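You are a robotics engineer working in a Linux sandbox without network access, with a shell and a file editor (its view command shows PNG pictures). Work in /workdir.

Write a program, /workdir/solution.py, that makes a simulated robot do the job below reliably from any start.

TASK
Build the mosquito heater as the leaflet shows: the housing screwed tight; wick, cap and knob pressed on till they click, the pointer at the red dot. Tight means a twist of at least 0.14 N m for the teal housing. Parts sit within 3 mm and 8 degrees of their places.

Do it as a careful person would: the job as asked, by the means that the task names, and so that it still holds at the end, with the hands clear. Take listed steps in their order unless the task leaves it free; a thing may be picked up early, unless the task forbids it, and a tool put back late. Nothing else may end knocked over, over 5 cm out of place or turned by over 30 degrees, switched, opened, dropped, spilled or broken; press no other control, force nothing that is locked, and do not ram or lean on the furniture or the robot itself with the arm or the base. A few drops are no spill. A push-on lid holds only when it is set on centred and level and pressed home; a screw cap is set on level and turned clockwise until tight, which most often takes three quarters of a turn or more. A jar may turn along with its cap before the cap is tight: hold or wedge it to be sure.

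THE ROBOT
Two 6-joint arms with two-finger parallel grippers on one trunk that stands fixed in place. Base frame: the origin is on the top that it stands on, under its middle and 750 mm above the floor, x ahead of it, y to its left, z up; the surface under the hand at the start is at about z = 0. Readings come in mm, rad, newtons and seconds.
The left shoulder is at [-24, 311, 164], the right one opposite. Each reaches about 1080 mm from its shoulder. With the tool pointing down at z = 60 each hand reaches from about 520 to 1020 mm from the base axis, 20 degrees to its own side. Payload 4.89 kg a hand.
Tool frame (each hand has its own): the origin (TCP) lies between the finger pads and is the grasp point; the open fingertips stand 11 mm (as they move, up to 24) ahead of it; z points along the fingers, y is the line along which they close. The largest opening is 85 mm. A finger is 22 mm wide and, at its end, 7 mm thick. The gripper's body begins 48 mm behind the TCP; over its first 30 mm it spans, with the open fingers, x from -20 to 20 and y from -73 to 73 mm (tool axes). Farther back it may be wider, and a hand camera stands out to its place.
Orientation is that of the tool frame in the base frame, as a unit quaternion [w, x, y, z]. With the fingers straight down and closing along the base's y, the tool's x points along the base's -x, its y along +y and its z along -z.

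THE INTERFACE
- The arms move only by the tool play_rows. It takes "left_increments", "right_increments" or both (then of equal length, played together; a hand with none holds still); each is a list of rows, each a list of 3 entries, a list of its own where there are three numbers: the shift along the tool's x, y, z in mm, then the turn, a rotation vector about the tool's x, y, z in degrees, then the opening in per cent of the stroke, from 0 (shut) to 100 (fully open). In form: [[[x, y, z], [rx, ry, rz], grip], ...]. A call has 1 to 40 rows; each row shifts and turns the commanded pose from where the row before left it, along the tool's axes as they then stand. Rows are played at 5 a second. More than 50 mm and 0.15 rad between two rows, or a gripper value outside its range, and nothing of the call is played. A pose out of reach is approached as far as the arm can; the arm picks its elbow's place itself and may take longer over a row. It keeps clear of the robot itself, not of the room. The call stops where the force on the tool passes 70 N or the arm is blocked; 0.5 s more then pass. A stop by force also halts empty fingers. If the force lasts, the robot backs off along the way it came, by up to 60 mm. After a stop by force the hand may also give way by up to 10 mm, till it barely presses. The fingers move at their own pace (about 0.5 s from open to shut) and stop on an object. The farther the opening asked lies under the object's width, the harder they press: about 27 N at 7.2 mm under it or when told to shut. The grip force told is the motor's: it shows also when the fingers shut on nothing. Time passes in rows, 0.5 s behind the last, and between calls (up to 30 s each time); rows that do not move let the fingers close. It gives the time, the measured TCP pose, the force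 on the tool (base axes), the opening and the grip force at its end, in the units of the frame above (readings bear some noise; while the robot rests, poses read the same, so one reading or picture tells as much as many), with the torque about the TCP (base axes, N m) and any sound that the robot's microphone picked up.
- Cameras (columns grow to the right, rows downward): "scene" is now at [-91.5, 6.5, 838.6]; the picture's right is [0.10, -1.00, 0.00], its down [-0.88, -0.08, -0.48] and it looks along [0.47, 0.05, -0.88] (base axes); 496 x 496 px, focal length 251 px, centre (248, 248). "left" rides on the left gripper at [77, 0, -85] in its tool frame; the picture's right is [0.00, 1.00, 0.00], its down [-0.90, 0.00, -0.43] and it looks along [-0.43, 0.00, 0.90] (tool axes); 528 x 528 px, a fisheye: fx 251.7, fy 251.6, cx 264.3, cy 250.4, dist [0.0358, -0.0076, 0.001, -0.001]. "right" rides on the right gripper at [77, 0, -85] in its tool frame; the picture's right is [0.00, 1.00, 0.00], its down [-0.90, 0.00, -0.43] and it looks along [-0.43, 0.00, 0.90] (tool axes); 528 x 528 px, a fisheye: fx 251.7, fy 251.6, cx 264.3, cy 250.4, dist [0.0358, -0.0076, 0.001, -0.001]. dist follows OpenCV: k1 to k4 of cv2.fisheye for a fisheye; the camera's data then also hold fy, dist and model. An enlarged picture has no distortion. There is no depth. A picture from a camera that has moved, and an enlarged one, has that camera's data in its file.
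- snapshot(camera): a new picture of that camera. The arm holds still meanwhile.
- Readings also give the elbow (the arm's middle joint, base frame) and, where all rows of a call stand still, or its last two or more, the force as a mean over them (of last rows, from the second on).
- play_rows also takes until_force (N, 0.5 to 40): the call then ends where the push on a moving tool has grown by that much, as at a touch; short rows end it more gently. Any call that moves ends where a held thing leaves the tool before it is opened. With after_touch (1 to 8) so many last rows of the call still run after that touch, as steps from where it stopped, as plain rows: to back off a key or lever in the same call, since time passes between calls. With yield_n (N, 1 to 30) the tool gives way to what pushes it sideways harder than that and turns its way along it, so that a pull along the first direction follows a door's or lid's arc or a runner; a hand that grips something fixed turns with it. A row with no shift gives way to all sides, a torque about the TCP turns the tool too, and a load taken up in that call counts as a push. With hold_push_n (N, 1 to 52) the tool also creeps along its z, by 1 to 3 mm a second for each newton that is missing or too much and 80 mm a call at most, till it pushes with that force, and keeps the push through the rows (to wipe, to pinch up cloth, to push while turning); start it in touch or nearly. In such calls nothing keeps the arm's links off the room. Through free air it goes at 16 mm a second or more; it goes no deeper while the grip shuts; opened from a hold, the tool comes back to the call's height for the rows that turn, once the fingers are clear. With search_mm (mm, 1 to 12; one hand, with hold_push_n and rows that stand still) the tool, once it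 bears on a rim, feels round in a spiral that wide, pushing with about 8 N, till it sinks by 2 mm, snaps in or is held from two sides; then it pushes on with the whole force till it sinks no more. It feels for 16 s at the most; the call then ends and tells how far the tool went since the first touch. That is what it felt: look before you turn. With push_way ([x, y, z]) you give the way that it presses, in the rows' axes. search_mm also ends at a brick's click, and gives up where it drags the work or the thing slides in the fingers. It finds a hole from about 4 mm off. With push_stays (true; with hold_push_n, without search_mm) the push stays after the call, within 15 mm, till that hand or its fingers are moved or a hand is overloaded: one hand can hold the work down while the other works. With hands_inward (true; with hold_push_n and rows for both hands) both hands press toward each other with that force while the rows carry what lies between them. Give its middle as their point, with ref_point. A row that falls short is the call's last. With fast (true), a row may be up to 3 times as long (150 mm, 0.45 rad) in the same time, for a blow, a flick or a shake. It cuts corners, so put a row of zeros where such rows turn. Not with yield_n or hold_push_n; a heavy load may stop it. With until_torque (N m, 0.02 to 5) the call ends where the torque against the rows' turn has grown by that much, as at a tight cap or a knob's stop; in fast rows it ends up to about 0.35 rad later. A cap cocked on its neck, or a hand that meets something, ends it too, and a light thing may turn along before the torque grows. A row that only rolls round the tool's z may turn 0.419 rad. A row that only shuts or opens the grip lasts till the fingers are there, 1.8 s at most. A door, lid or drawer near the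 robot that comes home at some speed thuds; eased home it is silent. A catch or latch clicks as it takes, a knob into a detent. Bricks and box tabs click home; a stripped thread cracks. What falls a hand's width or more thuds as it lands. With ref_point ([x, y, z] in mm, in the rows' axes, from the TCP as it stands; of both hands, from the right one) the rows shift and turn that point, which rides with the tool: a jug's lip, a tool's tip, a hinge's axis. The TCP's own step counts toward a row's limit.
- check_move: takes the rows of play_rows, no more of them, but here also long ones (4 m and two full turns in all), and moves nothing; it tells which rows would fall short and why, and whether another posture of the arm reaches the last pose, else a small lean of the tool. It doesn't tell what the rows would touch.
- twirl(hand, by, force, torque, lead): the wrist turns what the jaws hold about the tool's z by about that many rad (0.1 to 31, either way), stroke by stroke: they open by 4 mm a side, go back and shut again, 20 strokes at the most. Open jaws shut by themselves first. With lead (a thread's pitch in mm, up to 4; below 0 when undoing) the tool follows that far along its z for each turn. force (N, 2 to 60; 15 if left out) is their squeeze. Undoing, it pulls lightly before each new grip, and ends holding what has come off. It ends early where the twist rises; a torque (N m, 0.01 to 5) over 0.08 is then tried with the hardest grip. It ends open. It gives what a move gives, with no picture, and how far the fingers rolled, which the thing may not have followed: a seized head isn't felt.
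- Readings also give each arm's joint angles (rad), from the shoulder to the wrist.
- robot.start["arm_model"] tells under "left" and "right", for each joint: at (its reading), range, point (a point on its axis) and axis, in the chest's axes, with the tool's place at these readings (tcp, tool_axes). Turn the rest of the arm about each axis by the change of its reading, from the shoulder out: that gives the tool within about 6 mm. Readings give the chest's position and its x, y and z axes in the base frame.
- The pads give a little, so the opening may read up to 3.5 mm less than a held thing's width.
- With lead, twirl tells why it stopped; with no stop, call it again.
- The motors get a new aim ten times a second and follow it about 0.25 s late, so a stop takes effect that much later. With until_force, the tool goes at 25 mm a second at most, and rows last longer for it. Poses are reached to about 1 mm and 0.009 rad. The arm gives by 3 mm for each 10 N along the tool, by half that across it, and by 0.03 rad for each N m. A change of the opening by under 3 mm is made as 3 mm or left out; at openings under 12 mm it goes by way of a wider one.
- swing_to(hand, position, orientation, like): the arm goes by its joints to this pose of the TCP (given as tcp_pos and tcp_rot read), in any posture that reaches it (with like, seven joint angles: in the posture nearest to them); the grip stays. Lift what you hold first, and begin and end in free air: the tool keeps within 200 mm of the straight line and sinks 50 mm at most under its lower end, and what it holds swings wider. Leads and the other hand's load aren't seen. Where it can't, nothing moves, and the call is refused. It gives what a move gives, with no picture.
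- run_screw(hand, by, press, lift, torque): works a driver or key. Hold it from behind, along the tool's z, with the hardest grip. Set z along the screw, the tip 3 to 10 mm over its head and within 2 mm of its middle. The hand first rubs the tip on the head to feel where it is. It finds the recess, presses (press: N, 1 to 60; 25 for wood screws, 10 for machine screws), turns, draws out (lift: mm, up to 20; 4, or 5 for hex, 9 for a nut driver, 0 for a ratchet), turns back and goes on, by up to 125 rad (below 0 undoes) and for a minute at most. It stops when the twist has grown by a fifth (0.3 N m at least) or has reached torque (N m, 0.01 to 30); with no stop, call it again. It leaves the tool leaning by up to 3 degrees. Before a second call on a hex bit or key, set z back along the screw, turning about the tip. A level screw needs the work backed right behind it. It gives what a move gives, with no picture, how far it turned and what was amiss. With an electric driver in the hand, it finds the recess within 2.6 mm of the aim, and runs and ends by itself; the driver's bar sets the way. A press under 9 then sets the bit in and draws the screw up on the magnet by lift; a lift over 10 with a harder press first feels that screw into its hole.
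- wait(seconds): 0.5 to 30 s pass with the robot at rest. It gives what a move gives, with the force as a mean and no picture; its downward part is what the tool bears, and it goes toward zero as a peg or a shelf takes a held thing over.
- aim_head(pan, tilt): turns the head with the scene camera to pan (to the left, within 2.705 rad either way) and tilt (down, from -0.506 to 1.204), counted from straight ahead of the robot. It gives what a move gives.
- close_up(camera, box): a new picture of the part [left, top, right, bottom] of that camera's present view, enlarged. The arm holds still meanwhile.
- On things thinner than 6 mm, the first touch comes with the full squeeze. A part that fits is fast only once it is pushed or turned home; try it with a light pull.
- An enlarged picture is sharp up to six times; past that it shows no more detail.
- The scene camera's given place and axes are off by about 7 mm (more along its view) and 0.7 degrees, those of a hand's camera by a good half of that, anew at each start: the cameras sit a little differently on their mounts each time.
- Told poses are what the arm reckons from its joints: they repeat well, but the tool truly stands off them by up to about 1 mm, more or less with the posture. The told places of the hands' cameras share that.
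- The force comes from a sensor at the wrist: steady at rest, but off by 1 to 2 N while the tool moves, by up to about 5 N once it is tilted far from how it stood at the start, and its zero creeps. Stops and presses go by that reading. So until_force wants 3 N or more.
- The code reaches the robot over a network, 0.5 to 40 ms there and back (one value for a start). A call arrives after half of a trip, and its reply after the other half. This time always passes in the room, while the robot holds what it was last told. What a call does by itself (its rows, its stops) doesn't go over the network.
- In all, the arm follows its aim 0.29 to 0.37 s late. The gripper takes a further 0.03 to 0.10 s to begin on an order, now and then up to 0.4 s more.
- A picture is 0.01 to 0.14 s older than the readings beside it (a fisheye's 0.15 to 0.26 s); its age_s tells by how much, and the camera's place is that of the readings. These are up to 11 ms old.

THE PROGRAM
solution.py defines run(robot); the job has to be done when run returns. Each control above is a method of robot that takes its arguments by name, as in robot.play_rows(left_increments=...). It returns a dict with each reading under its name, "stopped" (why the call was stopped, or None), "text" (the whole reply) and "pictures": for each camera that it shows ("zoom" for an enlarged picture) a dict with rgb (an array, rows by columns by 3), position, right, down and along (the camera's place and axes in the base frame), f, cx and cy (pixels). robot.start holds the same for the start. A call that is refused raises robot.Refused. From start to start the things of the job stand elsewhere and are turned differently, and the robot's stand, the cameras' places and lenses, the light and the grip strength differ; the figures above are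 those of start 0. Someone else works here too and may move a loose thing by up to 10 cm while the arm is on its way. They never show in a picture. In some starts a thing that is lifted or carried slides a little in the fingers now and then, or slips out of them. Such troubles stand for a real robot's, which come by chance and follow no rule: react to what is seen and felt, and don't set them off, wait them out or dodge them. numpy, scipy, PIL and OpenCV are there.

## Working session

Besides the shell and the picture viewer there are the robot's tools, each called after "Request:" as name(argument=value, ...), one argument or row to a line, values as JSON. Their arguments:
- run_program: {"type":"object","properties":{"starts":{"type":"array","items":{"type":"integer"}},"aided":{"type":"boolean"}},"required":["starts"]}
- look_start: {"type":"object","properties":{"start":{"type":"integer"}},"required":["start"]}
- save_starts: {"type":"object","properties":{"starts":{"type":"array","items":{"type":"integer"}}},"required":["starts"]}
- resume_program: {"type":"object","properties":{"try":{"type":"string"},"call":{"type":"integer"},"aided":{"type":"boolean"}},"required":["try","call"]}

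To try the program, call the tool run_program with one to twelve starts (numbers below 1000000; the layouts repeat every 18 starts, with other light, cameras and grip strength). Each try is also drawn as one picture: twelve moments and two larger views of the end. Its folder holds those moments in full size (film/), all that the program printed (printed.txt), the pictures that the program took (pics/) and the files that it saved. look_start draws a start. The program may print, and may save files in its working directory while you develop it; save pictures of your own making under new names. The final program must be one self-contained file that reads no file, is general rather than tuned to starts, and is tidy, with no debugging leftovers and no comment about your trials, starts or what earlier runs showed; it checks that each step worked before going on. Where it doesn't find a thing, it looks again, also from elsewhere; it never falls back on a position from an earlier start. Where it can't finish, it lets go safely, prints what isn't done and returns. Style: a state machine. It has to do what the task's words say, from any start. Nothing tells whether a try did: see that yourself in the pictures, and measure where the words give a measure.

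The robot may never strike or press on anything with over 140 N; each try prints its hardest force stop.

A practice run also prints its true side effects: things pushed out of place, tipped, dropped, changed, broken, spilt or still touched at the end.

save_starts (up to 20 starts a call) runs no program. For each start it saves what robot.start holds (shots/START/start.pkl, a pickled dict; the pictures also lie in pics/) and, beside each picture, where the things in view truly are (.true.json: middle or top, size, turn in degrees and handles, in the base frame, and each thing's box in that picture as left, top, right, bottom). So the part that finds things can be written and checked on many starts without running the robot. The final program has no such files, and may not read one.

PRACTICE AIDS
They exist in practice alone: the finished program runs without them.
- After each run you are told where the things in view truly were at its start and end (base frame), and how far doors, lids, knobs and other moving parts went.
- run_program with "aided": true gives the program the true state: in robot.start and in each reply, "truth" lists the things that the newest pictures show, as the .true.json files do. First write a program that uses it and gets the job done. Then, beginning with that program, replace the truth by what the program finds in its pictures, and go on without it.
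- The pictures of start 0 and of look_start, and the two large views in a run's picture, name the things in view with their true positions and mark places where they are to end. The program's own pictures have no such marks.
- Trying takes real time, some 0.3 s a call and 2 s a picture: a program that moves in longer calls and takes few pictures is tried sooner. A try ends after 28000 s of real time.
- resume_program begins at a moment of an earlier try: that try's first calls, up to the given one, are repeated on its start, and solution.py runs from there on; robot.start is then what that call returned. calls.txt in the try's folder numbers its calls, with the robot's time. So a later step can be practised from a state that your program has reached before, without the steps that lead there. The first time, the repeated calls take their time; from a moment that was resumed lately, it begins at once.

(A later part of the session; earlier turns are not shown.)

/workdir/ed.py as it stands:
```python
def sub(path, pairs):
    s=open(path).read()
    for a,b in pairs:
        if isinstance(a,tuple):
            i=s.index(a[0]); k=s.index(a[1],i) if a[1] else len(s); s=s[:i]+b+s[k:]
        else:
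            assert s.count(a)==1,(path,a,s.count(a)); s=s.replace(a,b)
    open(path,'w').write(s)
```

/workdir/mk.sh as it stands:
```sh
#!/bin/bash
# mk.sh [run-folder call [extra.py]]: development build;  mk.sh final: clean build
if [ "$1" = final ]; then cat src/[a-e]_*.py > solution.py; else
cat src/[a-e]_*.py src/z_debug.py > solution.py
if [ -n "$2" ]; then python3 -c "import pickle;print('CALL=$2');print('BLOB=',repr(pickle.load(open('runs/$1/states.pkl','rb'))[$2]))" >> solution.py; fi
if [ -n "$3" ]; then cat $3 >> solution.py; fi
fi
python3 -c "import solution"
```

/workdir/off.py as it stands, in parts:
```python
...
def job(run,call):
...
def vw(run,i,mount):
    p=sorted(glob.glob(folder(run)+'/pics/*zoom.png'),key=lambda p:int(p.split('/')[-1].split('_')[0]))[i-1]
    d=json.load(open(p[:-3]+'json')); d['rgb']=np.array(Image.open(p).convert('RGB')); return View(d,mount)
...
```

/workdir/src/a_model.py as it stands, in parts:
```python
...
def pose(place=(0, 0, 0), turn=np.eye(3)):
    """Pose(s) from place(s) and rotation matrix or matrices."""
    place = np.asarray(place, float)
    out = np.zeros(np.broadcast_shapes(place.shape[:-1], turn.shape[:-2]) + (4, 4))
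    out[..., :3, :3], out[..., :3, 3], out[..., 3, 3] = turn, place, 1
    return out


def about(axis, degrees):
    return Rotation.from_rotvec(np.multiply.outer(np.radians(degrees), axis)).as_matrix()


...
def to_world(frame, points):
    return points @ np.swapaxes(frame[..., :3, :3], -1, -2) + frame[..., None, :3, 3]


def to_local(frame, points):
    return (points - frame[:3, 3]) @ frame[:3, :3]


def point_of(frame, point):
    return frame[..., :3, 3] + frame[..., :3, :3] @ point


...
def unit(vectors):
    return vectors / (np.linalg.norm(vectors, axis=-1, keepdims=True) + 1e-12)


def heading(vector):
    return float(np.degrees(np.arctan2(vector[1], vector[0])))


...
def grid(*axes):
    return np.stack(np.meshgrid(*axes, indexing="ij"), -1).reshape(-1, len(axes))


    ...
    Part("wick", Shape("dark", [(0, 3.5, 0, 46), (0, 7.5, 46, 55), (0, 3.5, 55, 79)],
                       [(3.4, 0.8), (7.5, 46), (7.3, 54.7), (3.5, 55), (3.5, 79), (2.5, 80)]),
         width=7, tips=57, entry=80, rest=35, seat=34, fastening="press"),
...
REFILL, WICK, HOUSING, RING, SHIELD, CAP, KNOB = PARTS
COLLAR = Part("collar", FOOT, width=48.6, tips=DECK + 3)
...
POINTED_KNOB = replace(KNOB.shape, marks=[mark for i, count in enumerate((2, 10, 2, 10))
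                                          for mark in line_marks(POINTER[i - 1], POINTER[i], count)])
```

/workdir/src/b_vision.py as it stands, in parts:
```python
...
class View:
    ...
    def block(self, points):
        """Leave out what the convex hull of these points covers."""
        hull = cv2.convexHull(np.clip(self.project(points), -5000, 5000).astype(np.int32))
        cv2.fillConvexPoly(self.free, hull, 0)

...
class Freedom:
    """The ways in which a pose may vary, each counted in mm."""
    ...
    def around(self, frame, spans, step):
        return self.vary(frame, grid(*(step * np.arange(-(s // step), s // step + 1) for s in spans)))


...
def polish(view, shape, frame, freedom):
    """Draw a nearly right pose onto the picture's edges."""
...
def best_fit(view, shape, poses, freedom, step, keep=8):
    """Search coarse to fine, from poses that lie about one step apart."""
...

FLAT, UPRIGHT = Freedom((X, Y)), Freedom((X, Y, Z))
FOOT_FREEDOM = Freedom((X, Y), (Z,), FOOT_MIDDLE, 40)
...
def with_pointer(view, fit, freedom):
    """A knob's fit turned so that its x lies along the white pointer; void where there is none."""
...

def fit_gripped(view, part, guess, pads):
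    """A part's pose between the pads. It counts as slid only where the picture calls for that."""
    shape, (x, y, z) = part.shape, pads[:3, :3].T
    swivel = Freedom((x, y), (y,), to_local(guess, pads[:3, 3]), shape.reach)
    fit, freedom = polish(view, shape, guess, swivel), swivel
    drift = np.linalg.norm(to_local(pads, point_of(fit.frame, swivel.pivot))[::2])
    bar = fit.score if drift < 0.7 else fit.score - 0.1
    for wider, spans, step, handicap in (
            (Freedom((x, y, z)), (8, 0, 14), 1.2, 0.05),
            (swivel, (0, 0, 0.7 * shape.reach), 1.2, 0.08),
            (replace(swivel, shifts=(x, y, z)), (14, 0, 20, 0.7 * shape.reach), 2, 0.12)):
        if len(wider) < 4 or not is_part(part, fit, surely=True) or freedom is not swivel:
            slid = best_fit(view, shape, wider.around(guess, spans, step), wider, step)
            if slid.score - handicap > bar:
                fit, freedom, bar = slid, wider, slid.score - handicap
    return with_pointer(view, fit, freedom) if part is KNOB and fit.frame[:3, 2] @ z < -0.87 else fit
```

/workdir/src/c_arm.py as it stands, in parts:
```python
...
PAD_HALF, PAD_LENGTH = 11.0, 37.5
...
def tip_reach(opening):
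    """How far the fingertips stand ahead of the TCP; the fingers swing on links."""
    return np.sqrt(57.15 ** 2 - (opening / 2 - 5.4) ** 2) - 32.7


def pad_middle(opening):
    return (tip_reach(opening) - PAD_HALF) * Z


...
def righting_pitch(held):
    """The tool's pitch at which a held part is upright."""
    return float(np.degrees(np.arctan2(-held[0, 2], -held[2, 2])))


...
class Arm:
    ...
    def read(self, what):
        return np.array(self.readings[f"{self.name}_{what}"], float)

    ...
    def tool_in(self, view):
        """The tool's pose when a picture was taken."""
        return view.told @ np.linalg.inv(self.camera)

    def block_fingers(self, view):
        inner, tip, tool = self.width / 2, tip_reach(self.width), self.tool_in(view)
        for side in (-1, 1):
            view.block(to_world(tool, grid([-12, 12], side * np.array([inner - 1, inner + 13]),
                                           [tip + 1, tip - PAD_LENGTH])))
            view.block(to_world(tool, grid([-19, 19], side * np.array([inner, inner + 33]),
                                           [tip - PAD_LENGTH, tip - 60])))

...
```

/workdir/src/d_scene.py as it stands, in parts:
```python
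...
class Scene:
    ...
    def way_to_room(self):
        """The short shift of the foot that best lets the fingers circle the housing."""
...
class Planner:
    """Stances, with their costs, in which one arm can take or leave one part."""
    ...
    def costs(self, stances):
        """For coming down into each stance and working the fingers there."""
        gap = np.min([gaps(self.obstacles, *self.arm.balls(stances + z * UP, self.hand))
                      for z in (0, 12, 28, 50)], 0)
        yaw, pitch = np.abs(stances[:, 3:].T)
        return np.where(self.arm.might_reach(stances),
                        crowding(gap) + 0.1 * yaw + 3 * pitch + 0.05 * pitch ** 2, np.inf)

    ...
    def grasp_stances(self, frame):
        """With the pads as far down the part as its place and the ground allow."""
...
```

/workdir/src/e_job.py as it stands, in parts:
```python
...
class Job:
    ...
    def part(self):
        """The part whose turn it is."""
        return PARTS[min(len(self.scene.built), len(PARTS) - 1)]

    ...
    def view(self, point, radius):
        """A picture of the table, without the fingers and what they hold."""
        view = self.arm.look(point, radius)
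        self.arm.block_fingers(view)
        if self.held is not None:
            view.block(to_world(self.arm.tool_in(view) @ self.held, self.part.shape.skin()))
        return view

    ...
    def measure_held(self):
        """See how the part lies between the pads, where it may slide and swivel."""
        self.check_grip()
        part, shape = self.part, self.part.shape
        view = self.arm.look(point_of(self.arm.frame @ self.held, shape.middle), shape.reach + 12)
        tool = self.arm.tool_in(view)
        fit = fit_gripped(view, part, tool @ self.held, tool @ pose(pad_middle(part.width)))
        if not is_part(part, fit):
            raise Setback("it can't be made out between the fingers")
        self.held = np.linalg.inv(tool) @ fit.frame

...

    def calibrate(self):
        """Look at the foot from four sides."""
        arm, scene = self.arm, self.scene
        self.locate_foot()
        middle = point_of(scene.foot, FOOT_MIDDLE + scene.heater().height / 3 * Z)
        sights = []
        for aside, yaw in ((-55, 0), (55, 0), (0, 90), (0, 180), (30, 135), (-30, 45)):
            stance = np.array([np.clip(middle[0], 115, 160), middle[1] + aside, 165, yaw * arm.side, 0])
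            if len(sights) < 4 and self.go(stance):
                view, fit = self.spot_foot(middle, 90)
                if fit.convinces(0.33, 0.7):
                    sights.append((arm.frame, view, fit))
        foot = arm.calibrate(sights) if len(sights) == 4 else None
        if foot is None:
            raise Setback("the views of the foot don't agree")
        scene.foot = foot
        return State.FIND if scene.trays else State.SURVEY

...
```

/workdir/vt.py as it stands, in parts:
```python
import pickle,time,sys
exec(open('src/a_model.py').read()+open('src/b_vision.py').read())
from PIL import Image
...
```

View /tmp/m.png

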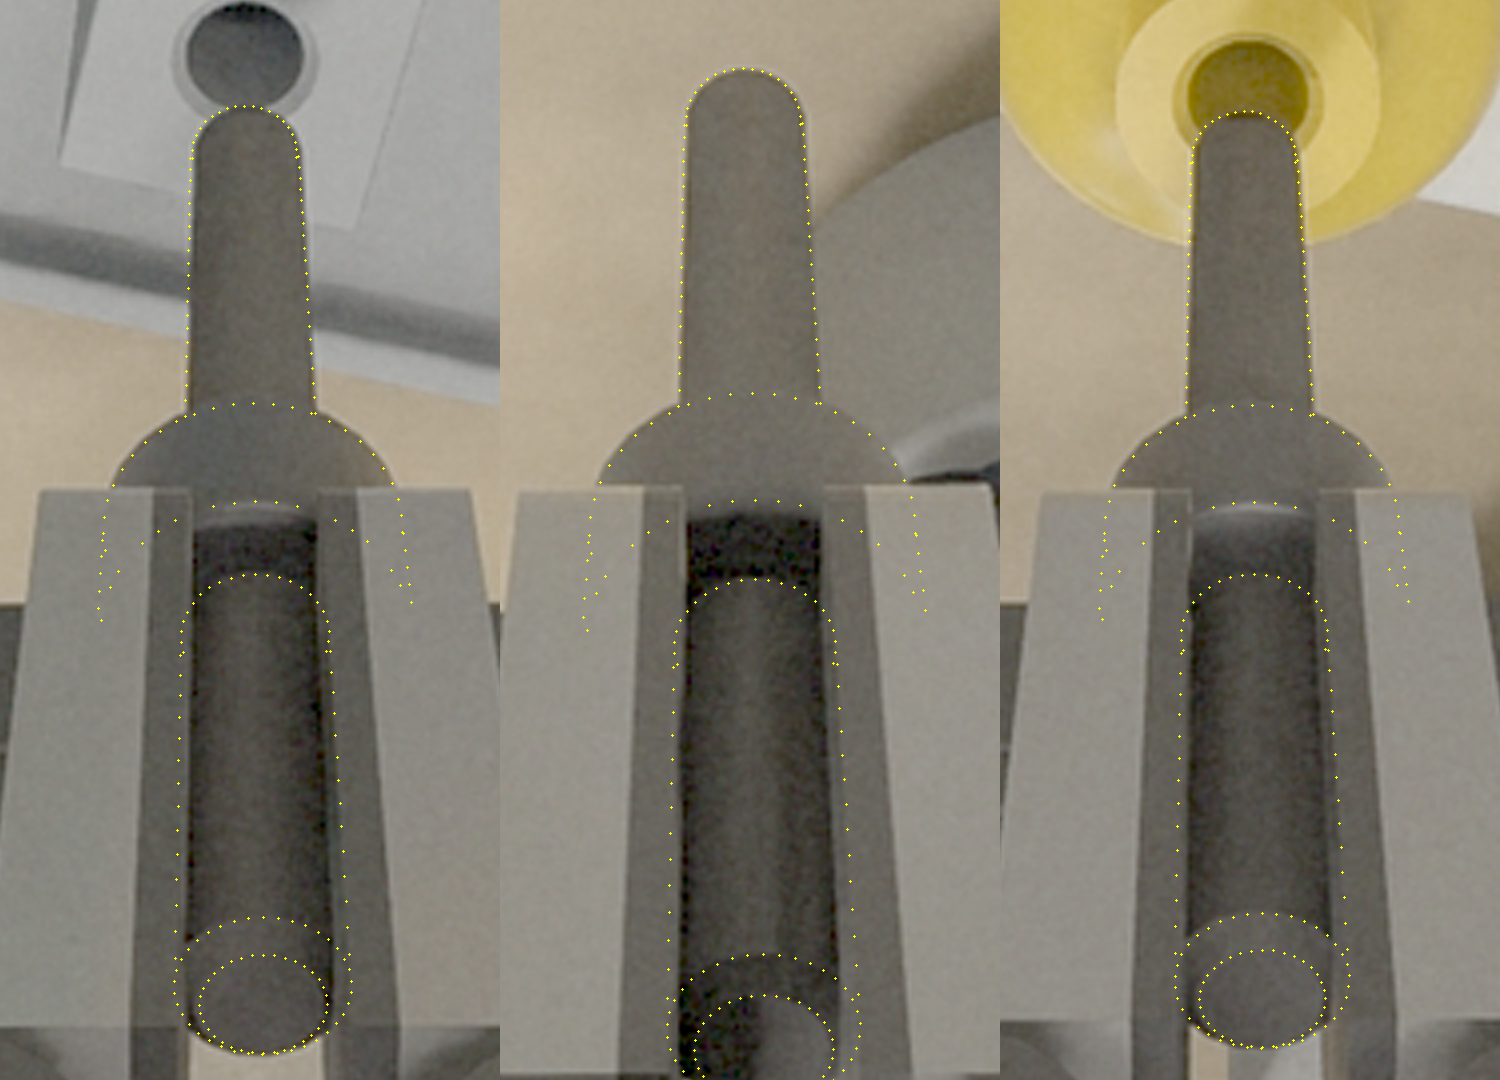

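```bash
cd /workdir && python3 - <<'E'
from ed import sub
sub('src/a_model.py',[("(7.5, 46), (7.3, 54.7)","(7.5, 45.8), (7.1, 55)")])
sub('src/c_arm.py',[(("    def block_fingers","    def calibrate"),'''    def block_fingers(self, view, front_only=False):
        """Leave the fingers out of a picture; only their front half can hide a gripped part."""
        inner, tip, tool = self.width / 2, tip_reach(self.width), self.tool_in(view)
        depth = np.array([-0.1 if front_only else -1, 1])
        for side in (-1, 1):
            view.block(to_world(tool, grid(12 * depth, side * np.array([inner - 0.7, inner + 13]),
                                           [tip + 0.5, tip - PAD_LENGTH])))
            view.block(to_world(tool, grid(19 * depth, side * np.array([inner, inner + 33]),
                                           [tip - PAD_LENGTH, tip - 60])))

''')])
sub('src/b_vision.py',[(("def fit_gripped",None),'''def fit_gripped(view, part, guess, pads):
    """A part's pose between the pads. It counts as slid only where the picture calls for that."""
    x, y, z = pads[:3, :3].T
    pointed = part is KNOB and guess[:3, 2] @ z < -0.85
    shape = POINTED_KNOB if pointed else part.shape
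    swivel = Freedom((x, y), (y,), to_local(guess, pads[:3, 3]), shape.reach)
    fit, freedom = polish(view, shape, guess, swivel), swivel
    drift = np.linalg.norm(to_local(pads, point_of(fit.frame, swivel.pivot))[::2])
    bar = fit.score if drift < 0.7 else fit.score - 0.05
    for wider, spans, step, handicap in (
            (Freedom((x, y, z)), (8, 0, 14), 1.2, 0.02),
            (swivel, (0, 0, 0.7 * shape.reach), 1.2, 0.03),
            (replace(swivel, shifts=(x, y, z)), (10, 0, 18, 0.6 * shape.reach), 1 + shape.reach / 40, 0.05)):
        slid = best_fit(view, shape, wider.around(guess, spans, step), wider, step)
        if slid.score - handicap > bar:
            fit, freedom, bar = slid, wider, slid.score - handicap
    return with_pointer(view, fit, freedom) if pointed else fit
''')])
sub('src/e_job.py',[("        tool = self.arm.tool_in(view)\n","        self.arm.block_fingers(view, front_only=True)\n        tool = self.arm.tool_in(view)\n")])
E
./mk.sh && cat > held_test.py <<'E'
exec(open('off.py').read())
for call,vs,w in ((35,(12,16,17),39.9),(68,(25,27,29),6.7),(98,(34,38),57.1),(201,(56,58,60),21.6),(228,(65,69),29.6),(255,(74,78),56.7),(284,(83,85,87,88,89),27.5)):
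    j=job('015',call); held=j.held; j.arm.readings[j.arm.name+'_grip_width']=w
    for i in vs:
        v=vw('015',i,j.arm.mount); j.arm.block_fingers(v,True); tool=j.arm.tool_in(v); t=time.time()
        f=fit_gripped(v,j.part,tool@held,tool@pose(pad_middle(j.part.width))); h=np.linalg.inv(tool)@f.frame
        print(j.part.name,i,h[:3,3],(h-held)[:3,3],'tilt %.1f hd %.1f s %.2f/%.2f %.1fs'%(righting_pitch(h),heading(h[:3,0]),f.score,f.support,time.time()-t),end=' | '); held=h
        for dz,dt in ((-2,0),(-6,0),(0,8),(-4,-6)):
            pv=pose(pad_middle(j.part.width)); g=pv@pose(dz*Z,about(Y,dt))@np.linalg.inv(pv)@held
            f=fit_gripped(v,j.part,tool@g,tool@pv); h=np.linalg.inv(tool)@f.frame; print('%.1f %.1f %.0f;'%((h-held)[0,3],(h-held)[2,3],righting_pitch(h)-righting_pitch(held)),end=' ')
        print()
E
python3 held_test.py
```

```text
refill 12 [-0.21  0.13 41.14] [-0.13  0.13 -0.  ] tilt -0.4 hd -44.9 s 0.50/0.93 0.9s | 0.2 -0.2 0; 0.2 -0.2 0; 0.0 0.0 0; -8.3 -1.3 -10; 
refill 16 [-0.11  0.09 41.14] [ 0.1  -0.04  0.  ] tilt -0.3 hd -44.9 s 0.53/0.91 0.8s | 0.3 -0.3 0; 0.2 -0.2 0; 0.0 0.0 0; 5.8 -1.1 6; 
refill 17 [ 0.2   0.09 41.14] [ 0.31 -0.01  0.  ] tilt 0.0 hd -44.9 s 0.53/0.91 0.7s | 0.2 -0.2 0; 0.2 -0.2 0; -0.0 0.0 -0; 0.1 -0.4 -0; 
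wick 25 [ 0.28  0.2  81.27] [0.5 0.2 0. ] tilt 0.4 hd 0.0 s 0.43/0.91 0.5s | 0.2 -0.2 -0; 0.2 -0.2 -0; 0.0 0.0 -0; 4.0 9.4 11; 
wick 27 [ 0.29  0.16 81.27] [ 0.01 -0.04  0.  ] tilt 0.4 hd 0.0 s 0.46/0.91 0.6s | 0.2 -0.2 0; 0.2 -0.2 0; 0.0 0.0 -0; 0.6 -1.4 -0; 
wick 29 [ 0.38  0.15 81.27] [ 0.09 -0.01 -0.  ] tilt 0.5 hd 0.0 s 0.44/0.95 0.6s | 0.1 -0.1 0; 0.1 -0.1 0; 0.0 -0.0 0; 2.4 6.9 7; 
housing 34 [ 0.79  0.05 66.08] [0.45 0.05 0.16] tilt 0.0 hd 0.2 s 0.53/0.94 1.1s | 0.0 -0.0 0; -0.0 0.0 0; -0.3 0.0 -0; -0.3 0.1 -0; 
housing 38 [ 0.51  0.08 66.09] [-0.29  0.03  0.  ] tilt -0.2 hd 0.2 s 0.53/0.95 1.0s | -0.0 0.0 0; -0.0 0.0 0; -0.0 0.0 -0; -0.0 0.0 -0; 
ring 56 [-0.24 -0.29 27.22] [-0.09 -0.29  0.  ] tilt 0.1 hd 30.2 s 0.59/0.98 0.6s | 0.1 -0.1 0; 0.1 -0.1 0; 0.2 0.0 1; 0.1 -0.1 0; 
ring 58 [-0.25 -0.29 27.22] [-0.01  0.   -0.  ] tilt 0.0 hd 30.2 s 0.59/0.94 0.5s | 0.1 -0.1 0; 0.1 -0.1 0; 0.1 0.0 0; 0.1 -0.1 0; 
ring 60 [-0.24 -0.29 27.22] [0. 0. 0.] tilt 0.0 hd 30.2 s 0.60/0.97 0.6s | 0.1 -0.2 0; 0.1 -0.2 0; 0.1 0.0 0; 0.2 -0.2 0; 
shield 65 [-0.48 -0.23 27.17] [-0.51 -0.23  0.  ] tilt -0.2 hd 30.1 s 0.56/0.94 0.7s | 0.4 -0.5 0; 0.4 -0.5 0; -0.0 -0.0 -0; 0.7 -0.7 0; 
shield 69 [-0.48 -0.24 27.17] [-0.   -0.01 -0.  ] tilt -0.3 hd 30.1 s 0.65/0.98 0.8s | 0.4 -0.5 0; 0.4 -0.5 0; 0.0 0.0 0; 0.7 -0.7 0; 
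cap 74 [ 0.34 -0.28 25.14] [ 0.2  -0.28 -0.  ] tilt 0.2 hd 30.3 s 0.58/0.99 0.5s | -0.1 0.1 -0; -0.1 0.1 -0; -0.0 -0.0 0; -0.1 0.1 -0; 
cap 78 [ 0.35 -0.26 25.14] [ 0.01  0.02 -0.  ] tilt 0.2 hd 30.3 s 0.67/1.00 0.5s | -0.0 0.0 0; -0.0 0.0 0; -0.0 0.0 -0; -0.0 0.0 -0; 
knob 83 [-5.93 -0.27 29.68] [-1.53 -0.27  1.86] tilt -16.1 hd -37.7 s 0.71/1.00 0.4s | -0.0 0.0 0; -0.0 0.0 0; -0.0 -0.0 -0; -0.1 0.0 -0; 
knob 85 [-6.02 -0.28 29.66] [-0.09 -0.   -0.02] tilt -16.3 hd -37.8 s 0.74/1.00 0.4s | -0.0 0.0 -0; -0.0 0.0 0; 0.0 0.0 0; -0.0 0.0 -0; 
knob 87 [-6.08 -0.23 29.67] [-0.06  0.04  0.  ] tilt -16.3 hd -37.7 s 0.73/1.00 0.4s | 0.1 -0.1 -0; 0.1 -0.1 0; 0.0 0.0 0; 0.1 -0.1 0; 
knob 88 [-5.98 -0.23 29.58] [ 0.1   0.   -0.09] tilt -16.3 hd -37.8 s 0.65/0.99 0.5s | -0.0 0.0 0; -0.0 0.0 0; 0.0 0.0 0; -7.0 6.0 -6; 
knob 89 [-6.68 -0.23 28.71] [-0.7   0.   -0.87] tilt -23.4 hd -27.4 s 0.65/0.98 0.5s | 0.2 -0.2 0; 0.2 -0.2 0; -0.0 -0.0 -0; -2.6 1.1 -6; 
```

```bash
cd /workdir && python3 - <<'E'
from ed import sub
sub('src/b_vision.py',[(("def fit_gripped",None),'''def fit_gripped(view, part, guess, pads):
    """A part's pose between the pads. It counts as slid only where the picture calls for that."""
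    x, y, z = pads[:3, :3].T
    pointed = part is KNOB and guess[:3, 2] @ z < -0.85
    shape = POINTED_KNOB if pointed else part.shape
    swivel = Freedom((x, y), (y,), to_local(guess, pads[:3, 3]), shape.reach)
    ray = unit(point_of(guess, shape.middle) - view.eye)
    slide = Freedom((np.cross(y, ray), y, DEPTH_STRIDE * ray))
    both = Freedom(slide.shifts, (y,), shape.middle, shape.reach)
    fit, freedom = polish(view, shape, guess, swivel), swivel
    drift = np.linalg.norm(to_local(pads, point_of(fit.frame, swivel.pivot))[::2])
    bar, step = fit.score if drift < 0.7 else fit.score - 0.05, 0.5 + shape.reach / 40
    for wider, spans, handicap in ((slide, (14, 0, 4), 0.02), (swivel, (0, 0, 0.7 * shape.reach), 0.03),
                                   (both, (18, 0, 5, 0.6 * shape.reach), 0.05)):
        slid = best_fit(view, shape, wider.around(guess, spans, step), wider, step)
        if slid.score - handicap > bar:
            fit, freedom, bar = slid, wider, slid.score - handicap
    return with_pointer(view, fit, freedom) if pointed else fit
'''),("FLAT, UPRIGHT = ","DEPTH_STRIDE = 4    # a shift along the line of sight shows so much less than one across it\nFLAT, UPRIGHT = ")])
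E
./mk.sh && python3 held_test.py
```

```text
refill 12 [-0.21  0.13 41.14] [-0.13  0.13 -0.  ] tilt -0.4 hd -44.9 s 0.50/0.93 0.8s | 0.3 -0.3 0; 0.2 -0.2 0; -0.0 -0.0 -0; 0.2 -0.4 -0; 
refill 16 [-0.11  0.09 41.14] [ 0.1  -0.04  0.  ] tilt -0.3 hd -44.9 s 0.53/0.91 0.7s | 0.3 -0.3 0; 0.2 -0.2 0; 0.0 -0.0 -0; 0.2 -0.4 -0; 
refill 17 [ 0.2   0.09 41.14] [ 0.31 -0.01  0.  ] tilt 0.0 hd -44.9 s 0.53/0.91 0.6s | 0.2 -0.2 0; 0.2 -0.2 0; 0.1 -0.0 0; 0.0 -0.4 -0; 
wick 25 [ 0.28  0.2  81.27] [0.5 0.2 0. ] tilt 0.4 hd 0.0 s 0.43/0.91 0.6s | 0.1 -0.2 -0; 0.2 -0.2 -0; 0.0 0.0 -0; 4.0 9.5 11; 
wick 27 [ 0.29  0.16 81.27] [ 0.01 -0.04  0.  ] tilt 0.4 hd 0.0 s 0.46/0.91 0.5s | 0.2 -0.3 0; 0.1 -0.1 0; 0.0 -0.0 0; 0.5 -1.3 -0; 
wick 29 [ 0.38  0.15 81.27] [ 0.09 -0.01 -0.  ] tilt 0.5 hd 0.0 s 0.44/0.95 0.6s | 0.1 -0.1 0; 0.1 -0.1 0; 0.0 -0.0 0; 0.6 -1.5 -1; 
housing 34 [ 0.77  0.05 66.11] [0.43 0.05 0.18] tilt 0.0 hd 0.2 s 0.53/0.93 0.9s | 0.0 -0.0 0; 0.0 -0.0 0; -0.3 0.0 -0; -0.3 0.0 -0; 
housing 38 [ 0.49  0.08 66.11] [-0.28  0.03  0.  ] tilt -0.2 hd 0.2 s 0.53/0.95 0.8s | 0.0 -0.0 0; -0.0 -0.0 0; -0.0 0.0 -0; -0.0 -0.0 -0; 
ring 56 [-0.24 -0.29 27.22] [-0.09 -0.29  0.  ] tilt 0.1 hd 30.2 s 0.59/0.98 0.6s | 0.1 -0.1 0; 0.1 -0.1 0; 0.2 0.0 1; 0.1 -0.1 0; 
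ring 58 [-0.25 -0.29 27.22] [-0.01  0.   -0.  ] tilt 0.0 hd 30.2 s 0.59/0.94 0.5s | 0.1 -0.1 0; 0.1 -0.1 0; 0.1 0.0 0; 0.1 -0.1 0; 
ring 60 [-0.24 -0.29 27.22] [0. 0. 0.] tilt 0.0 hd 30.2 s 0.60/0.97 0.5s | 0.1 -0.2 0; 0.1 -0.2 0; 0.1 0.0 0; 0.2 -0.2 0; 
shield 65 [-0.48 -0.23 27.17] [-0.51 -0.23  0.  ] tilt -0.2 hd 30.1 s 0.56/0.94 0.7s | 0.4 -0.5 0; 0.4 -0.5 0; -0.0 -0.0 -0; 0.7 -0.7 0; 
shield 69 [-0.48 -0.24 27.17] [-0.   -0.01 -0.  ] tilt -0.3 hd 30.1 s 0.65/0.98 0.7s | 0.4 -0.5 0; 0.4 -0.5 0; -0.0 -0.0 -0; 0.7 -0.7 0; 
cap 74 [ 0.34 -0.28 25.14] [ 0.2  -0.28 -0.  ] tilt 0.2 hd 30.3 s 0.58/0.99 0.5s | -0.1 0.1 -0; -0.1 0.1 -0; 0.0 -0.0 0; -0.1 0.1 -0; 
cap 78 [ 0.35 -0.26 25.14] [ 0.01  0.02 -0.  ] tilt 0.2 hd 30.3 s 0.67/1.00 0.4s | -0.0 0.0 0; -0.0 0.0 0; 0.0 0.0 -0; -0.0 0.0 -0; 
knob 83 [-5.94 -0.27 29.69] [-1.53 -0.27  1.86] tilt -16.1 hd -37.7 s 0.71/1.00 0.4s | -0.0 0.0 0; -0.0 0.0 0; -0.0 -0.0 -0; -0.1 0.0 -0; 
knob 85 [-6.02 -0.28 29.66] [-0.09 -0.   -0.02] tilt -16.3 hd -37.8 s 0.74/1.00 0.4s | -0.0 0.0 0; -0.0 0.0 -0; 0.0 0.0 0; -0.0 0.0 -0; 
knob 87 [-6.08 -0.23 29.67] [-0.06  0.04  0.  ] tilt -16.3 hd -37.7 s 0.73/1.00 0.4s | 0.1 -0.1 -0; 0.1 -0.1 -0; 0.0 0.0 0; 0.1 -0.1 0; 
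knob 88 [-5.98 -0.23 29.58] [ 0.1   0.   -0.09] tilt -16.3 hd -37.9 s 0.65/0.99 0.4s | -0.0 0.0 0; -0.0 0.0 0; 0.0 0.0 0; 0.1 -0.0 0; 
knob 89 [-6.69 -0.23 28.71] [-0.7   0.   -0.87] tilt -23.4 hd -27.4 s 0.65/0.98 0.4s | 0.2 -0.2 0; 0.2 -0.2 0; -0.0 -0.0 -0; -2.6 1.0 -6; 
```

```bash
cd /workdir && cat > /tmp/k.py <<'E'
exec(open('off.py').read())
j=job('015',22)
for mid,h in (((118,-28),-90),((130,13),-96),((137,17),-96),((98,-36),-95),((109,-23),-105),((125,-22),-90),((130,-32),-89),((102,1),-85),((121,15),-90),((175,0),-90)):
  j.scene.foot=pose((*mid,0),about(Z,h))@pose(-34*X); P=Planner(j.scene,j.arm,COLLAR); st=P.grasp_stances(j.scene.foot); c=P.costs(st)
  print(mid,j.scene.way_to_room(),st[c.argmin()],c.min())
E
python3 /tmp/k.py
```

```text
(118, -28) [20.  0.  0.] [118.     6.    48.23   0.     0.  ] 1.4210854715202005e-15
(130, 13) [0. 0. 0.] [133.55  46.81  48.23   0.     0.  ] 2.842170943040401e-15
(137, 17) [0. 0. 0.] [140.55  50.81  48.23   0.     0.  ] 0.0
(98, -36) [36.  0.  0.] [102.39  -2.13  49.04   0.     8.  ] 28.649342808363336
(109, -23) [20.  0.  0.] [117.8    9.84  48.23  -0.     0.  ] 1.4210854715202005e-15
(125, -22) [12.  0.  0.] [125.    12.    48.23  -0.     0.  ] 2.842170943040401e-15
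(130, -32) [8. 0. 0.] [129.41   1.99  48.23   0.     0.  ] 2.842170943040401e-15
(102, 1) [32. 16.  0.] [100.41  35.24  49.04  15.     8.  ] 28.7
(121, 15) [8. 8. 0.] [121.    49.    48.23   0.     0.  ] 0.0
(175, 0) [-4.  0.  0.] [175.    34.    48.23 -45.     0.  ] 7.7970726444612275
```

Request:
run_program(
  starts=[3,2,7],
)

```text
start 3: the program ran to its end; ended at 527 s after 307 calls; force stops 0; side effects: none; picture: runs/016_start3/film.png
truly, at the start (base frame, mm): heater foot middle [98.0, -36.0, 19.0], turned -95.0 degrees; yellow refill middle [9.0, 215.0, 33.0], turned -97.0 degrees; clay heating ring middle [56.0, -192.0, 13.0], turned -89.0 degrees; heat shield middle [58.0, -267.0, 14.0], turned -89.0 degrees; teal housing middle [82.0, 191.0, 42.0], turned -97.0 degrees; vented cap middle [131.0, -200.0, 20.0], turned -89.0 degrees; timer knob middle [133.0, -275.0, 13.0], turned -19.0 degrees; heater leaflet middle [310.0, -10.0, 133.0], turned -90.0 degrees; laundry tray middle [560.0, -10.0, 20.0], turned -90.0 degrees; yellow long-sleeved t-shirt middle [565.0, -156.0, 24.0], its own corners (two of the hem, then the upper outer ends) [[627.0, -116.0, 9.0], [631.0, -156.0, 6.0], [601.0, -235.0, 8.0], [488.0, -148.0, 6.0]], the middle of its top edge [589.0, -238.0, 6.0], 18% lying open; red t-shirt middle [552.0, 140.0, 23.0], its own corners (two of the hem, then the upper outer ends) [[636.0, 108.0, 7.0], [553.0, 95.0, 26.0], [521.0, 188.0, 6.0], [629.0, 24.0, 6.0]], the middle of its top edge [461.0, 146.0, 8.0], 25% lying open; folded teal t-shirt middle [305.0, -598.0, 31.0], turned -89.0 degrees; folded teal t-shirt middle [314.0, -593.0, 10.0], turned -91.0 degrees
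truly, at the end (base frame, mm): heater foot middle [131.0, -36.0, 19.0], turned -101.0 degrees; teal housing middle [137.0, -2.0, 62.0], turned -104.0 degrees; vented cap middle [137.0, -2.0, 110.0], turned -134.0 degrees; timer knob middle [123.0, -75.0, 32.0], turned -99.0 degrees; heater leaflet middle [310.0, -10.0, 133.0], turned -90.0 degrees; heater parts tray middle [97.0, -231.0, 6.0], turned -89.0 degrees; refill tray middle [44.0, 176.0, 27.0], turned -97.0 degrees
.14 -0.1  -0.  ] tilt -0.7 s 0.63/0.97 at [-44.83 195.13  24.9 ]
  hover True [123.66 -75.17  54.4   39.51  -0.67] 118 1
  v78 foot True [137.21  -1.94   0.  ] lean 0.0 hd -100.0/0.0 s 0.58/0.88
INSERT knob left call 274 t 483 cpu 81
  v79 held [-0.12 -0.13 26.9 ] d [-0.06 -0.03 -0.  ] tilt -0.7 s 0.67/0.95 at [  0.27   0.02 155.  ]
  v80 foot True [136.4   -1.82   0.  ] lean 0.0 hd -99.7/0.0 s 0.43/0.76
  v81 held [-0.16 -0.09 26.9 ] d [-0.04  0.03 -0.  ] tilt -1.0 s 0.66/1.00 at [-1.27 -0.89 54.4 ]
  #281 l [124.0, -76.1, 59.6] F [-0.6, -0.8, 0.6] Tz 0.04 w 28.0 26.9 4.0 stopped in row 5 (left hand): touch
  #282 l [123.7, -76.5, 59.3] F [-0.3, -0.5, 0.5] Tz 0.03 w 28.0 27.2 4.0 stopped in row 4 (left hand): touch
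  v82 held [-0.12 -0.13 26.9 ] d [ 0.04 -0.04  0.  ] tilt -0.7 s 0.59/0.95 at [ 0.13  0.33 32.4 ]
  lowered False [ 0.13  0.33 32.4 ] hd 0.1
  v83 held [-0.11 -0.1  26.9 ] d [ 0.01  0.04 -0.  ] tilt -0.8 s 0.61/0.95 at [-0.15 -0.3  36.3 ]
  #287 l [125.4, -75.5, 60.7] F [0.0, -0.2, 0.6] Tz 0.02 w 28.0 26.9 4.0 stopped in row 5 (left hand): touch
  #288 l [125.4, -75.5, 60.7] F [0.4, -0.2, 0.8] Tz 0.03 w 28.0 26.9 4.0 stopped in row 3 (left hand): touch
  v84 held [-0.18 -0.14 26.9 ] d [-0.07 -0.04 -0.  ] tilt -0.9 s 0.57/0.95 at [-1.07 -0.81 33.8 ]
  lowered False [-1.07 -0.81 33.8 ] hd -0.1
  v85 held [-0.18 -0.09 26.9 ] d [ 0.    0.05 -0.  ] tilt -1.1 s 0.59/0.99 at [-1.1 -1.1 35.8]
  #293 l [122.9, -77.5, 58.8] F [-0.2, -0.1, 0.4] Tz 0.02 w 28.0 26.7 4.0 stopped in row 5 (left hand): touch
  #294 l [122.9, -77.4, 58.8] F [0.2, 0.0, -0.4] Tz 0.02 w 28.0 27.1 4.0 stopped in row 3 (left hand): touch
  v86 held [ 0.37 -0.08 26.26] d [ 0.55  0.01 -0.64] tilt -1.1 s 0.60/0.97 at [ 0.44  0.79 32.56]
  lowered False [ 0.44  0.79 32.56] hd 0.3
  v87 held [ 0.46 -0.06 26.26] d [ 0.09  0.02 -0.  ] tilt -0.5 s 0.63/0.96 at [ 0.4   0.53 35.36]
  #299 l [123.4, -75.7, 52.3] F [0.4, -0.7, 0.9] Tz 0.04 w 28.0 27.1 4.0 stopped in row 10 (left hand): touch
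  v88 held [ 0.43 -0.07 26.26] d [-0.03 -0.01  0.  ] tilt -0.5 s 0.63/1.00 at [ 0.62 -0.71 26.05]
  lowered True [ 0.62 -0.71 26.05] hd -0.0
PRESS knob left call 300 t 517 cpu 87
  #301 l [123.5, -76.6, 52.1] F [-0.7, 1.2, 12.3] Tz 0.05 w 28.0 27.3 12
  #302 l [123.0, -75.9, 51.0] F [0.4, 2.3, 15.7] Tz 0.05 w 28.0 27.1 18 heard: snap
INSPECT knob left call 302 t 520 cpu 87
  v89 loose knob [123.32 -74.6   24.32] lean 0.0 hd 170.4/0.0 s 0.76/0.98
WITHDRAW knob left call 306 t 525 cpu 88
The heater is built.

start 2: the program ran to its end; ended at 659 s after 351 calls; force stops 0; side effects: none; picture: runs/016_start2/film.png
truly, at the start (base frame, mm): heater foot middle [137.0, 17.0, 19.0], turned -96.0 degrees; yellow refill middle [34.0, 227.0, 33.0], turned -92.0 degrees; heat shield middle [42.0, -251.0, 14.0], turned -90.0 degrees; teal housing middle [109.0, 210.0, 42.0], turned -92.0 degrees; vented cap middle [117.0, -185.0, 20.0], turned -90.0 degrees; timer knob middle [117.0, -260.0, 13.0], turned -20.0 degrees; laundry tray middle [560.0, -10.0, 20.0], turned -90.0 degrees; red t-shirt middle [552.0, 140.0, 23.0], its own corners (two of the hem, then the upper outer ends) [[636.0, 108.0, 7.0], [553.0, 95.0, 26.0], [521.0, 187.0, 6.0], [629.0, 24.0, 6.0]], the middle of its top edge [461.0, 146.0, 8.0], 25% lying open; yellow long-sleeved t-shirt middle [565.0, -156.0, 24.0], its own corners (two of the hem, then the upper outer ends) [[627.0, -116.0, 9.0], [631.0, -157.0, 6.0], [601.0, -235.0, 8.0], [488.0, -148.0, 6.0]], the middle of its top edge [589.0, -239.0, 6.0], 18% lying open; heater leaflet middle [310.0, -10.0, 133.0], turned -90.0 degrees; folded teal t-shirt middle [305.0, -598.0, 31.0], turned -89.0 degrees; folded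 teal t-shirt middle [313.0, -593.0, 10.0], turned -91.0 degrees
truly, at the end (base frame, mm): heater foot middle [135.0, 19.0, 19.0], turned -99.0 degrees; teal housing middle [140.0, 52.0, 62.0], turned -95.0 degrees; vented cap middle [140.0, 52.0, 110.0], turned -59.0 degrees; timer knob middle [129.0, -21.0, 32.0], turned -98.0 degrees; heater leaflet middle [312.0, -11.0, 133.0], turned -90.0 degrees; heater parts tray middle [82.0, -216.0, 6.0], turned -90.0 degrees; refill tray middle [73.0, 191.0, 27.0], turned -91.0 degrees
02 -0.  ] tilt -0.1 s 0.67/0.98 at [ -0.53   0.39 147.1 ]
  v92 foot True [140.17  53.01   0.  ] lean 0.0 hd -99.4/0.0 s 0.43/0.91
  v93 held [-0.23  0.11 25.  ] d [-0.07  0.   -0.  ] tilt -0.2 s 0.67/0.98 at [  0.22   0.41 125.5 ]
  #313 l [139.6, 52.3, 121.2] F [0.4, -0.1, 1.2] Tz -0.02 w 57.4 34.1 4.0 stopped in row 8 (left hand): touch
  lowered True [-0.18 -0.22 96.2 ] hd -140.5
PRESS cap left call 313 t 597 cpu 104
  #314 l [139.8, 52.1, 120.6] F [-0.3, 0.9, 11.1] Tz -0.02 w 57.4 34.0 12
  #315 l [139.8, 52.1, 119.5] F [-1.3, 3.2, 17.5] Tz -0.08 w 57.4 33.3 18 heard: snap
INSPECT cap left call 315 t 600 cpu 104
  v94 loose cap [140.54  52.95  95.31] lean 0.0 hd 170.6/0.0 s 0.74/0.99
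FIND knob left call 319 t 606 cpu 104
  v95 find_tray [  81.64 -215.06    0.  ] lean 0.0 hd 0.1/0.0 s 0.71/1.00
  stock knob [ 117. -260.] 0.64
  v96 loose knob [ 116.93 -259.94    5.  ] lean 0.0 hd -109.8/0.0 s 0.75/0.95
  v96 loose knob [ 116.32 -260.79   15.96] lean 180.0 hd 180.0/0.0 s 0.64/0.99
APPROACH knob left call 324 t 610 cpu 105
  hover True [ 116.93 -259.94   31.8   120.      0.  ] 287 95
  v97 loose knob [ 117.33 -259.9     5.  ] lean 0.0 hd -110.5/0.0 s 0.72/0.98
GRASP knob left call 328 t 620 cpu 106
CARRY knob left call 332 t 627 cpu 107
  v98 held [ 0.03 -0.02 27.1 ] d [-0.48 -0.02  0.  ] tilt -0.2 s 0.65/0.99 at [-28.07 239.14  25.1 ]
  hover True [128.07 -20.1   54.6   42.45  -0.17] 144 1
  v99 foot True [140.87  53.1    0.  ] lean 0.0 hd -99.2/0.0 s 0.60/0.84
INSERT knob left call 336 t 633 cpu 108
  v100 held [-0.17 -0.01 27.1 ] d [-0.2  0.  -0. ] tilt -1.2 s 0.65/0.87 at [  1.54   0.36 154.8 ]
  v101 foot True [141.11  52.89   0.  ] lean 0.0 hd -99.4/0.0 s 0.45/0.80
  v102 held [-0.1  -0.05 27.1 ] d [ 0.07 -0.03  0.  ] tilt -1.1 s 0.65/0.92 at [ 0.87 -0.36 55.  ]
  #343 l [127.6, -21.3, 52.5] F [0.4, -1.0, 1.9] Tz -0.01 w 28.1 33.9 4.0 stopped in row 11 (left hand): touch
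  v103 held [ 0.99  0.04 25.81] d [ 1.09  0.08 -1.29] tilt -1.1 s 0.62/0.88 at [-0.43 -0.73 26.71]
  lowered True [-0.43 -0.73 26.71] hd 0.4
PRESS knob left call 344 t 648 cpu 111
  #345 l [127.7, -21.6, 52.1] F [-0.9, -1.2, 11.2] Tz 0.0 w 28.1 34.1 12
  #346 l [127.8, -21.4, 51.0] F [-1.7, -0.3, 17.0] Tz 0.04 w 28.1 33.4 18 heard: snap
INSPECT knob left call 346 t 651 cpu 111
  #347 l [127.8, -21.4, 51.0] F [-0.4, -4.0, 3.8] Tz 0.04 w 27.8 33.5
  v104 loose knob [129.01 -19.97  24.49] lean 0.0 hd 171.5/0.0 s 0.75/1.00
WITHDRAW knob left call 350 t 656 cpu 112
The heater is built.

start 7: the program ran to its end; ended at 672 s after 384 calls; force stops 0; side effects: none; picture: runs/016_start7/film.png
truly, at the start (base frame, mm): heater foot middle [125.0, -9.0, 19.0], turned -89.0 degrees; yellow refill middle [0.0, 232.0, 33.0], turned -90.0 degrees; clay heating ring middle [16.0, -158.0, 13.0], turned -94.0 degrees; heat shield middle [11.0, -233.0, 14.0], turned -94.0 degrees; wick middle [0.0, 157.0, 48.0], turned -90.0 degrees; teal housing middle [75.0, 217.0, 42.0], turned -90.0 degrees; vented cap middle [91.0, -173.0, 20.0], turned -94.0 degrees; timer knob middle [86.0, -248.0, 13.0], turned -24.0 degrees; folded teal t-shirt middle [305.0, -598.0, 31.0], turned -89.0 degrees; heater leaflet middle [310.0, -10.0, 133.0], turned -90.0 degrees; folded teal t-shirt middle [314.0, -593.0, 10.0], turned -91.0 degrees; laundry tray middle [560.0, -10.0, 20.0], turned -90.0 degrees; yellow long-sleeved t-shirt middle [565.0, -156.0, 24.0], its own corners (two of the hem, then the upper outer ends) [[627.0, -116.0, 9.0], [631.0, -156.0, 6.0], [601.0, -235.0, 8.0], [488.0, -148.0, 6.0]], the middle of its top edge [589.0, -238.0, 6.0], 18% lying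 open; red t-shirt middle [552.0, 140.0, 23.0], its own corners (two of the hem, then the upper outer ends) [[636.0, 108.0, 7.0], [553.0, 95.0, 26.0], [521.0, 188.0, 6.0], [629.0, 24.0, 6.0]], the middle of its top edge [461.0, 146.0, 8.0], 25% lying open
truly, at the end (base frame, mm): heater foot middle [130.0, -10.0, 19.0], turned -91.0 degrees; yellow refill middle [131.0, 24.0, 52.0], turned -62.0 degrees; clay heating ring middle [132.0, 24.0, 107.0], turned -50.0 degrees; heat shield middle [131.0, 24.0, 108.0], turned -124.0 degrees; teal housing middle [131.0, 24.0, 62.0], turned -92.0 degrees; vented cap middle [131.0, 24.0, 110.0], turned -49.0 degrees; timer knob middle [129.0, -50.0, 32.0], turned -91.0 degrees; heater leaflet middle [310.0, -10.0, 133.0], turned -90.0 degrees; heater parts tray middle [54.0, -201.0, 6.0], turned -94.0 degrees; refill tray middle [40.0, 197.0, 27.0], turned -90.0 degrees
.5 ] 109 253
  v106 held [ 0.88  0.15 25.42] d [ 0.17  0.01 -0.01] tilt 0.3 s 0.64/0.96 at [ 97.3  176.48  32.68]
  #338 l [26.3, -223.3, 31.3] F [-1.3, 0.4, 0.7] Tz -0.01 w 27.1 32.0 4.0 stopped in row 16 (left hand): touch
RECOVER knob left call 340 t 607 cpu 105
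FIND knob left call 342 t 610 cpu 105
  v107 find_tray [  55.18 -201.75    0.  ] lean 0.0 hd -3.8/0.0 s 0.66/0.99
  stock knob [  28. -225.] 0.67
  v108 loose knob [  28.59 -224.32    5.  ] lean 0.0 hd 78.0/0.0 s 0.72/0.97
  v108 loose knob [  27.28 -224.57   16.61] lean 180.0 hd 180.0/0.0 s 0.60/0.93
APPROACH knob left call 347 t 614 cpu 107
  hover True [  28.59 -224.32   31.8     0.      0.  ] 226 106
  v109 loose knob [  29.11 -231.48    4.18] lean 12.9 hd 78.6/41.7 s 0.00/0.00
knob, approach: it is not where it was seen
RECOVER knob left call 351 t 621 cpu 108
FIND knob left call 353 t 625 cpu 108
  v110 find_tray [  54.95 -201.79    0.  ] lean 0.0 hd -3.8/0.0 s 0.67/0.99
  stock knob [  12. -166.] 0.62
  v111 loose knob [  13.05 -166.31    5.  ] lean 0.0 hd 78.5/0.0 s 0.71/0.97
  v111 loose knob [  13.43 -166.36   19.5 ] lean 180.0 hd 180.0/0.0 s 0.58/0.88
APPROACH knob left call 358 t 628 cpu 110
  hover True [  11.5  -167.2    32.58   30.     -8.  ] 294 72
  v112 loose knob [  12.65 -166.4     5.  ] lean 0.0 hd 78.2/0.0 s 0.73/1.00
GRASP knob left call 362 t 636 cpu 111
CARRY knob left call 366 t 643 cpu 111
  v113 held [-2.31  0.17 27.47] d [-0.21  0.17 -0.01] tilt -8.5 s 0.66/0.97 at [114.88 118.55  25.28]
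  hover True [131.22 -51.92  55.01 129.99  -8.51] 117 1
  v114 foot True [131.81  23.49   0.  ] lean 0.0 hd -91.2/0.0 s 0.56/0.85
INSERT knob left call 370 t 650 cpu 113
  v115 held [-2.38  0.17 27.46] d [-0.07 -0.   -0.02] tilt -8.9 s 0.71/1.00 at [ -0.12  -0.77 154.8 ]
  v116 foot True [131.75  23.73   0.  ] lean 0.0 hd -91.1/0.0 s 0.40/0.74
  v117 held [-2.34  0.17 27.47] d [0.04 0.   0.01] tilt -8.6 s 0.73/1.00 at [-0.22  0.26 55.8 ]
  #377 l [130.6, -51.2, 53.1] F [-1.2, -0.1, 1.0] Tz -0.04 w 28.1 32.2 4.0 stopped in row 11 (left hand): touch
  v118 held [-2.34  0.15 27.46] d [ 0.   -0.02 -0.01] tilt -8.7 s 0.65/1.00 at [-0.31  0.49 25.6 ]
  lowered True [-0.31  0.49 25.6 ] hd 0.2
PRESS knob left call 378 t 664 cpu 116
  #379 l [130.9, -51.3, 51.6] F [-2.9, 2.0, 8.5] Tz -0.07 w 28.1 32.1 12 heard: snap
INSPECT knob left call 379 t 666 cpu 116
  v119 loose knob [130.4  -50.8   24.37] lean 0.0 hd 178.8/0.0 s 0.78/1.00
WITHDRAW knob left call 383 t 670 cpu 116
The heater is built.
```

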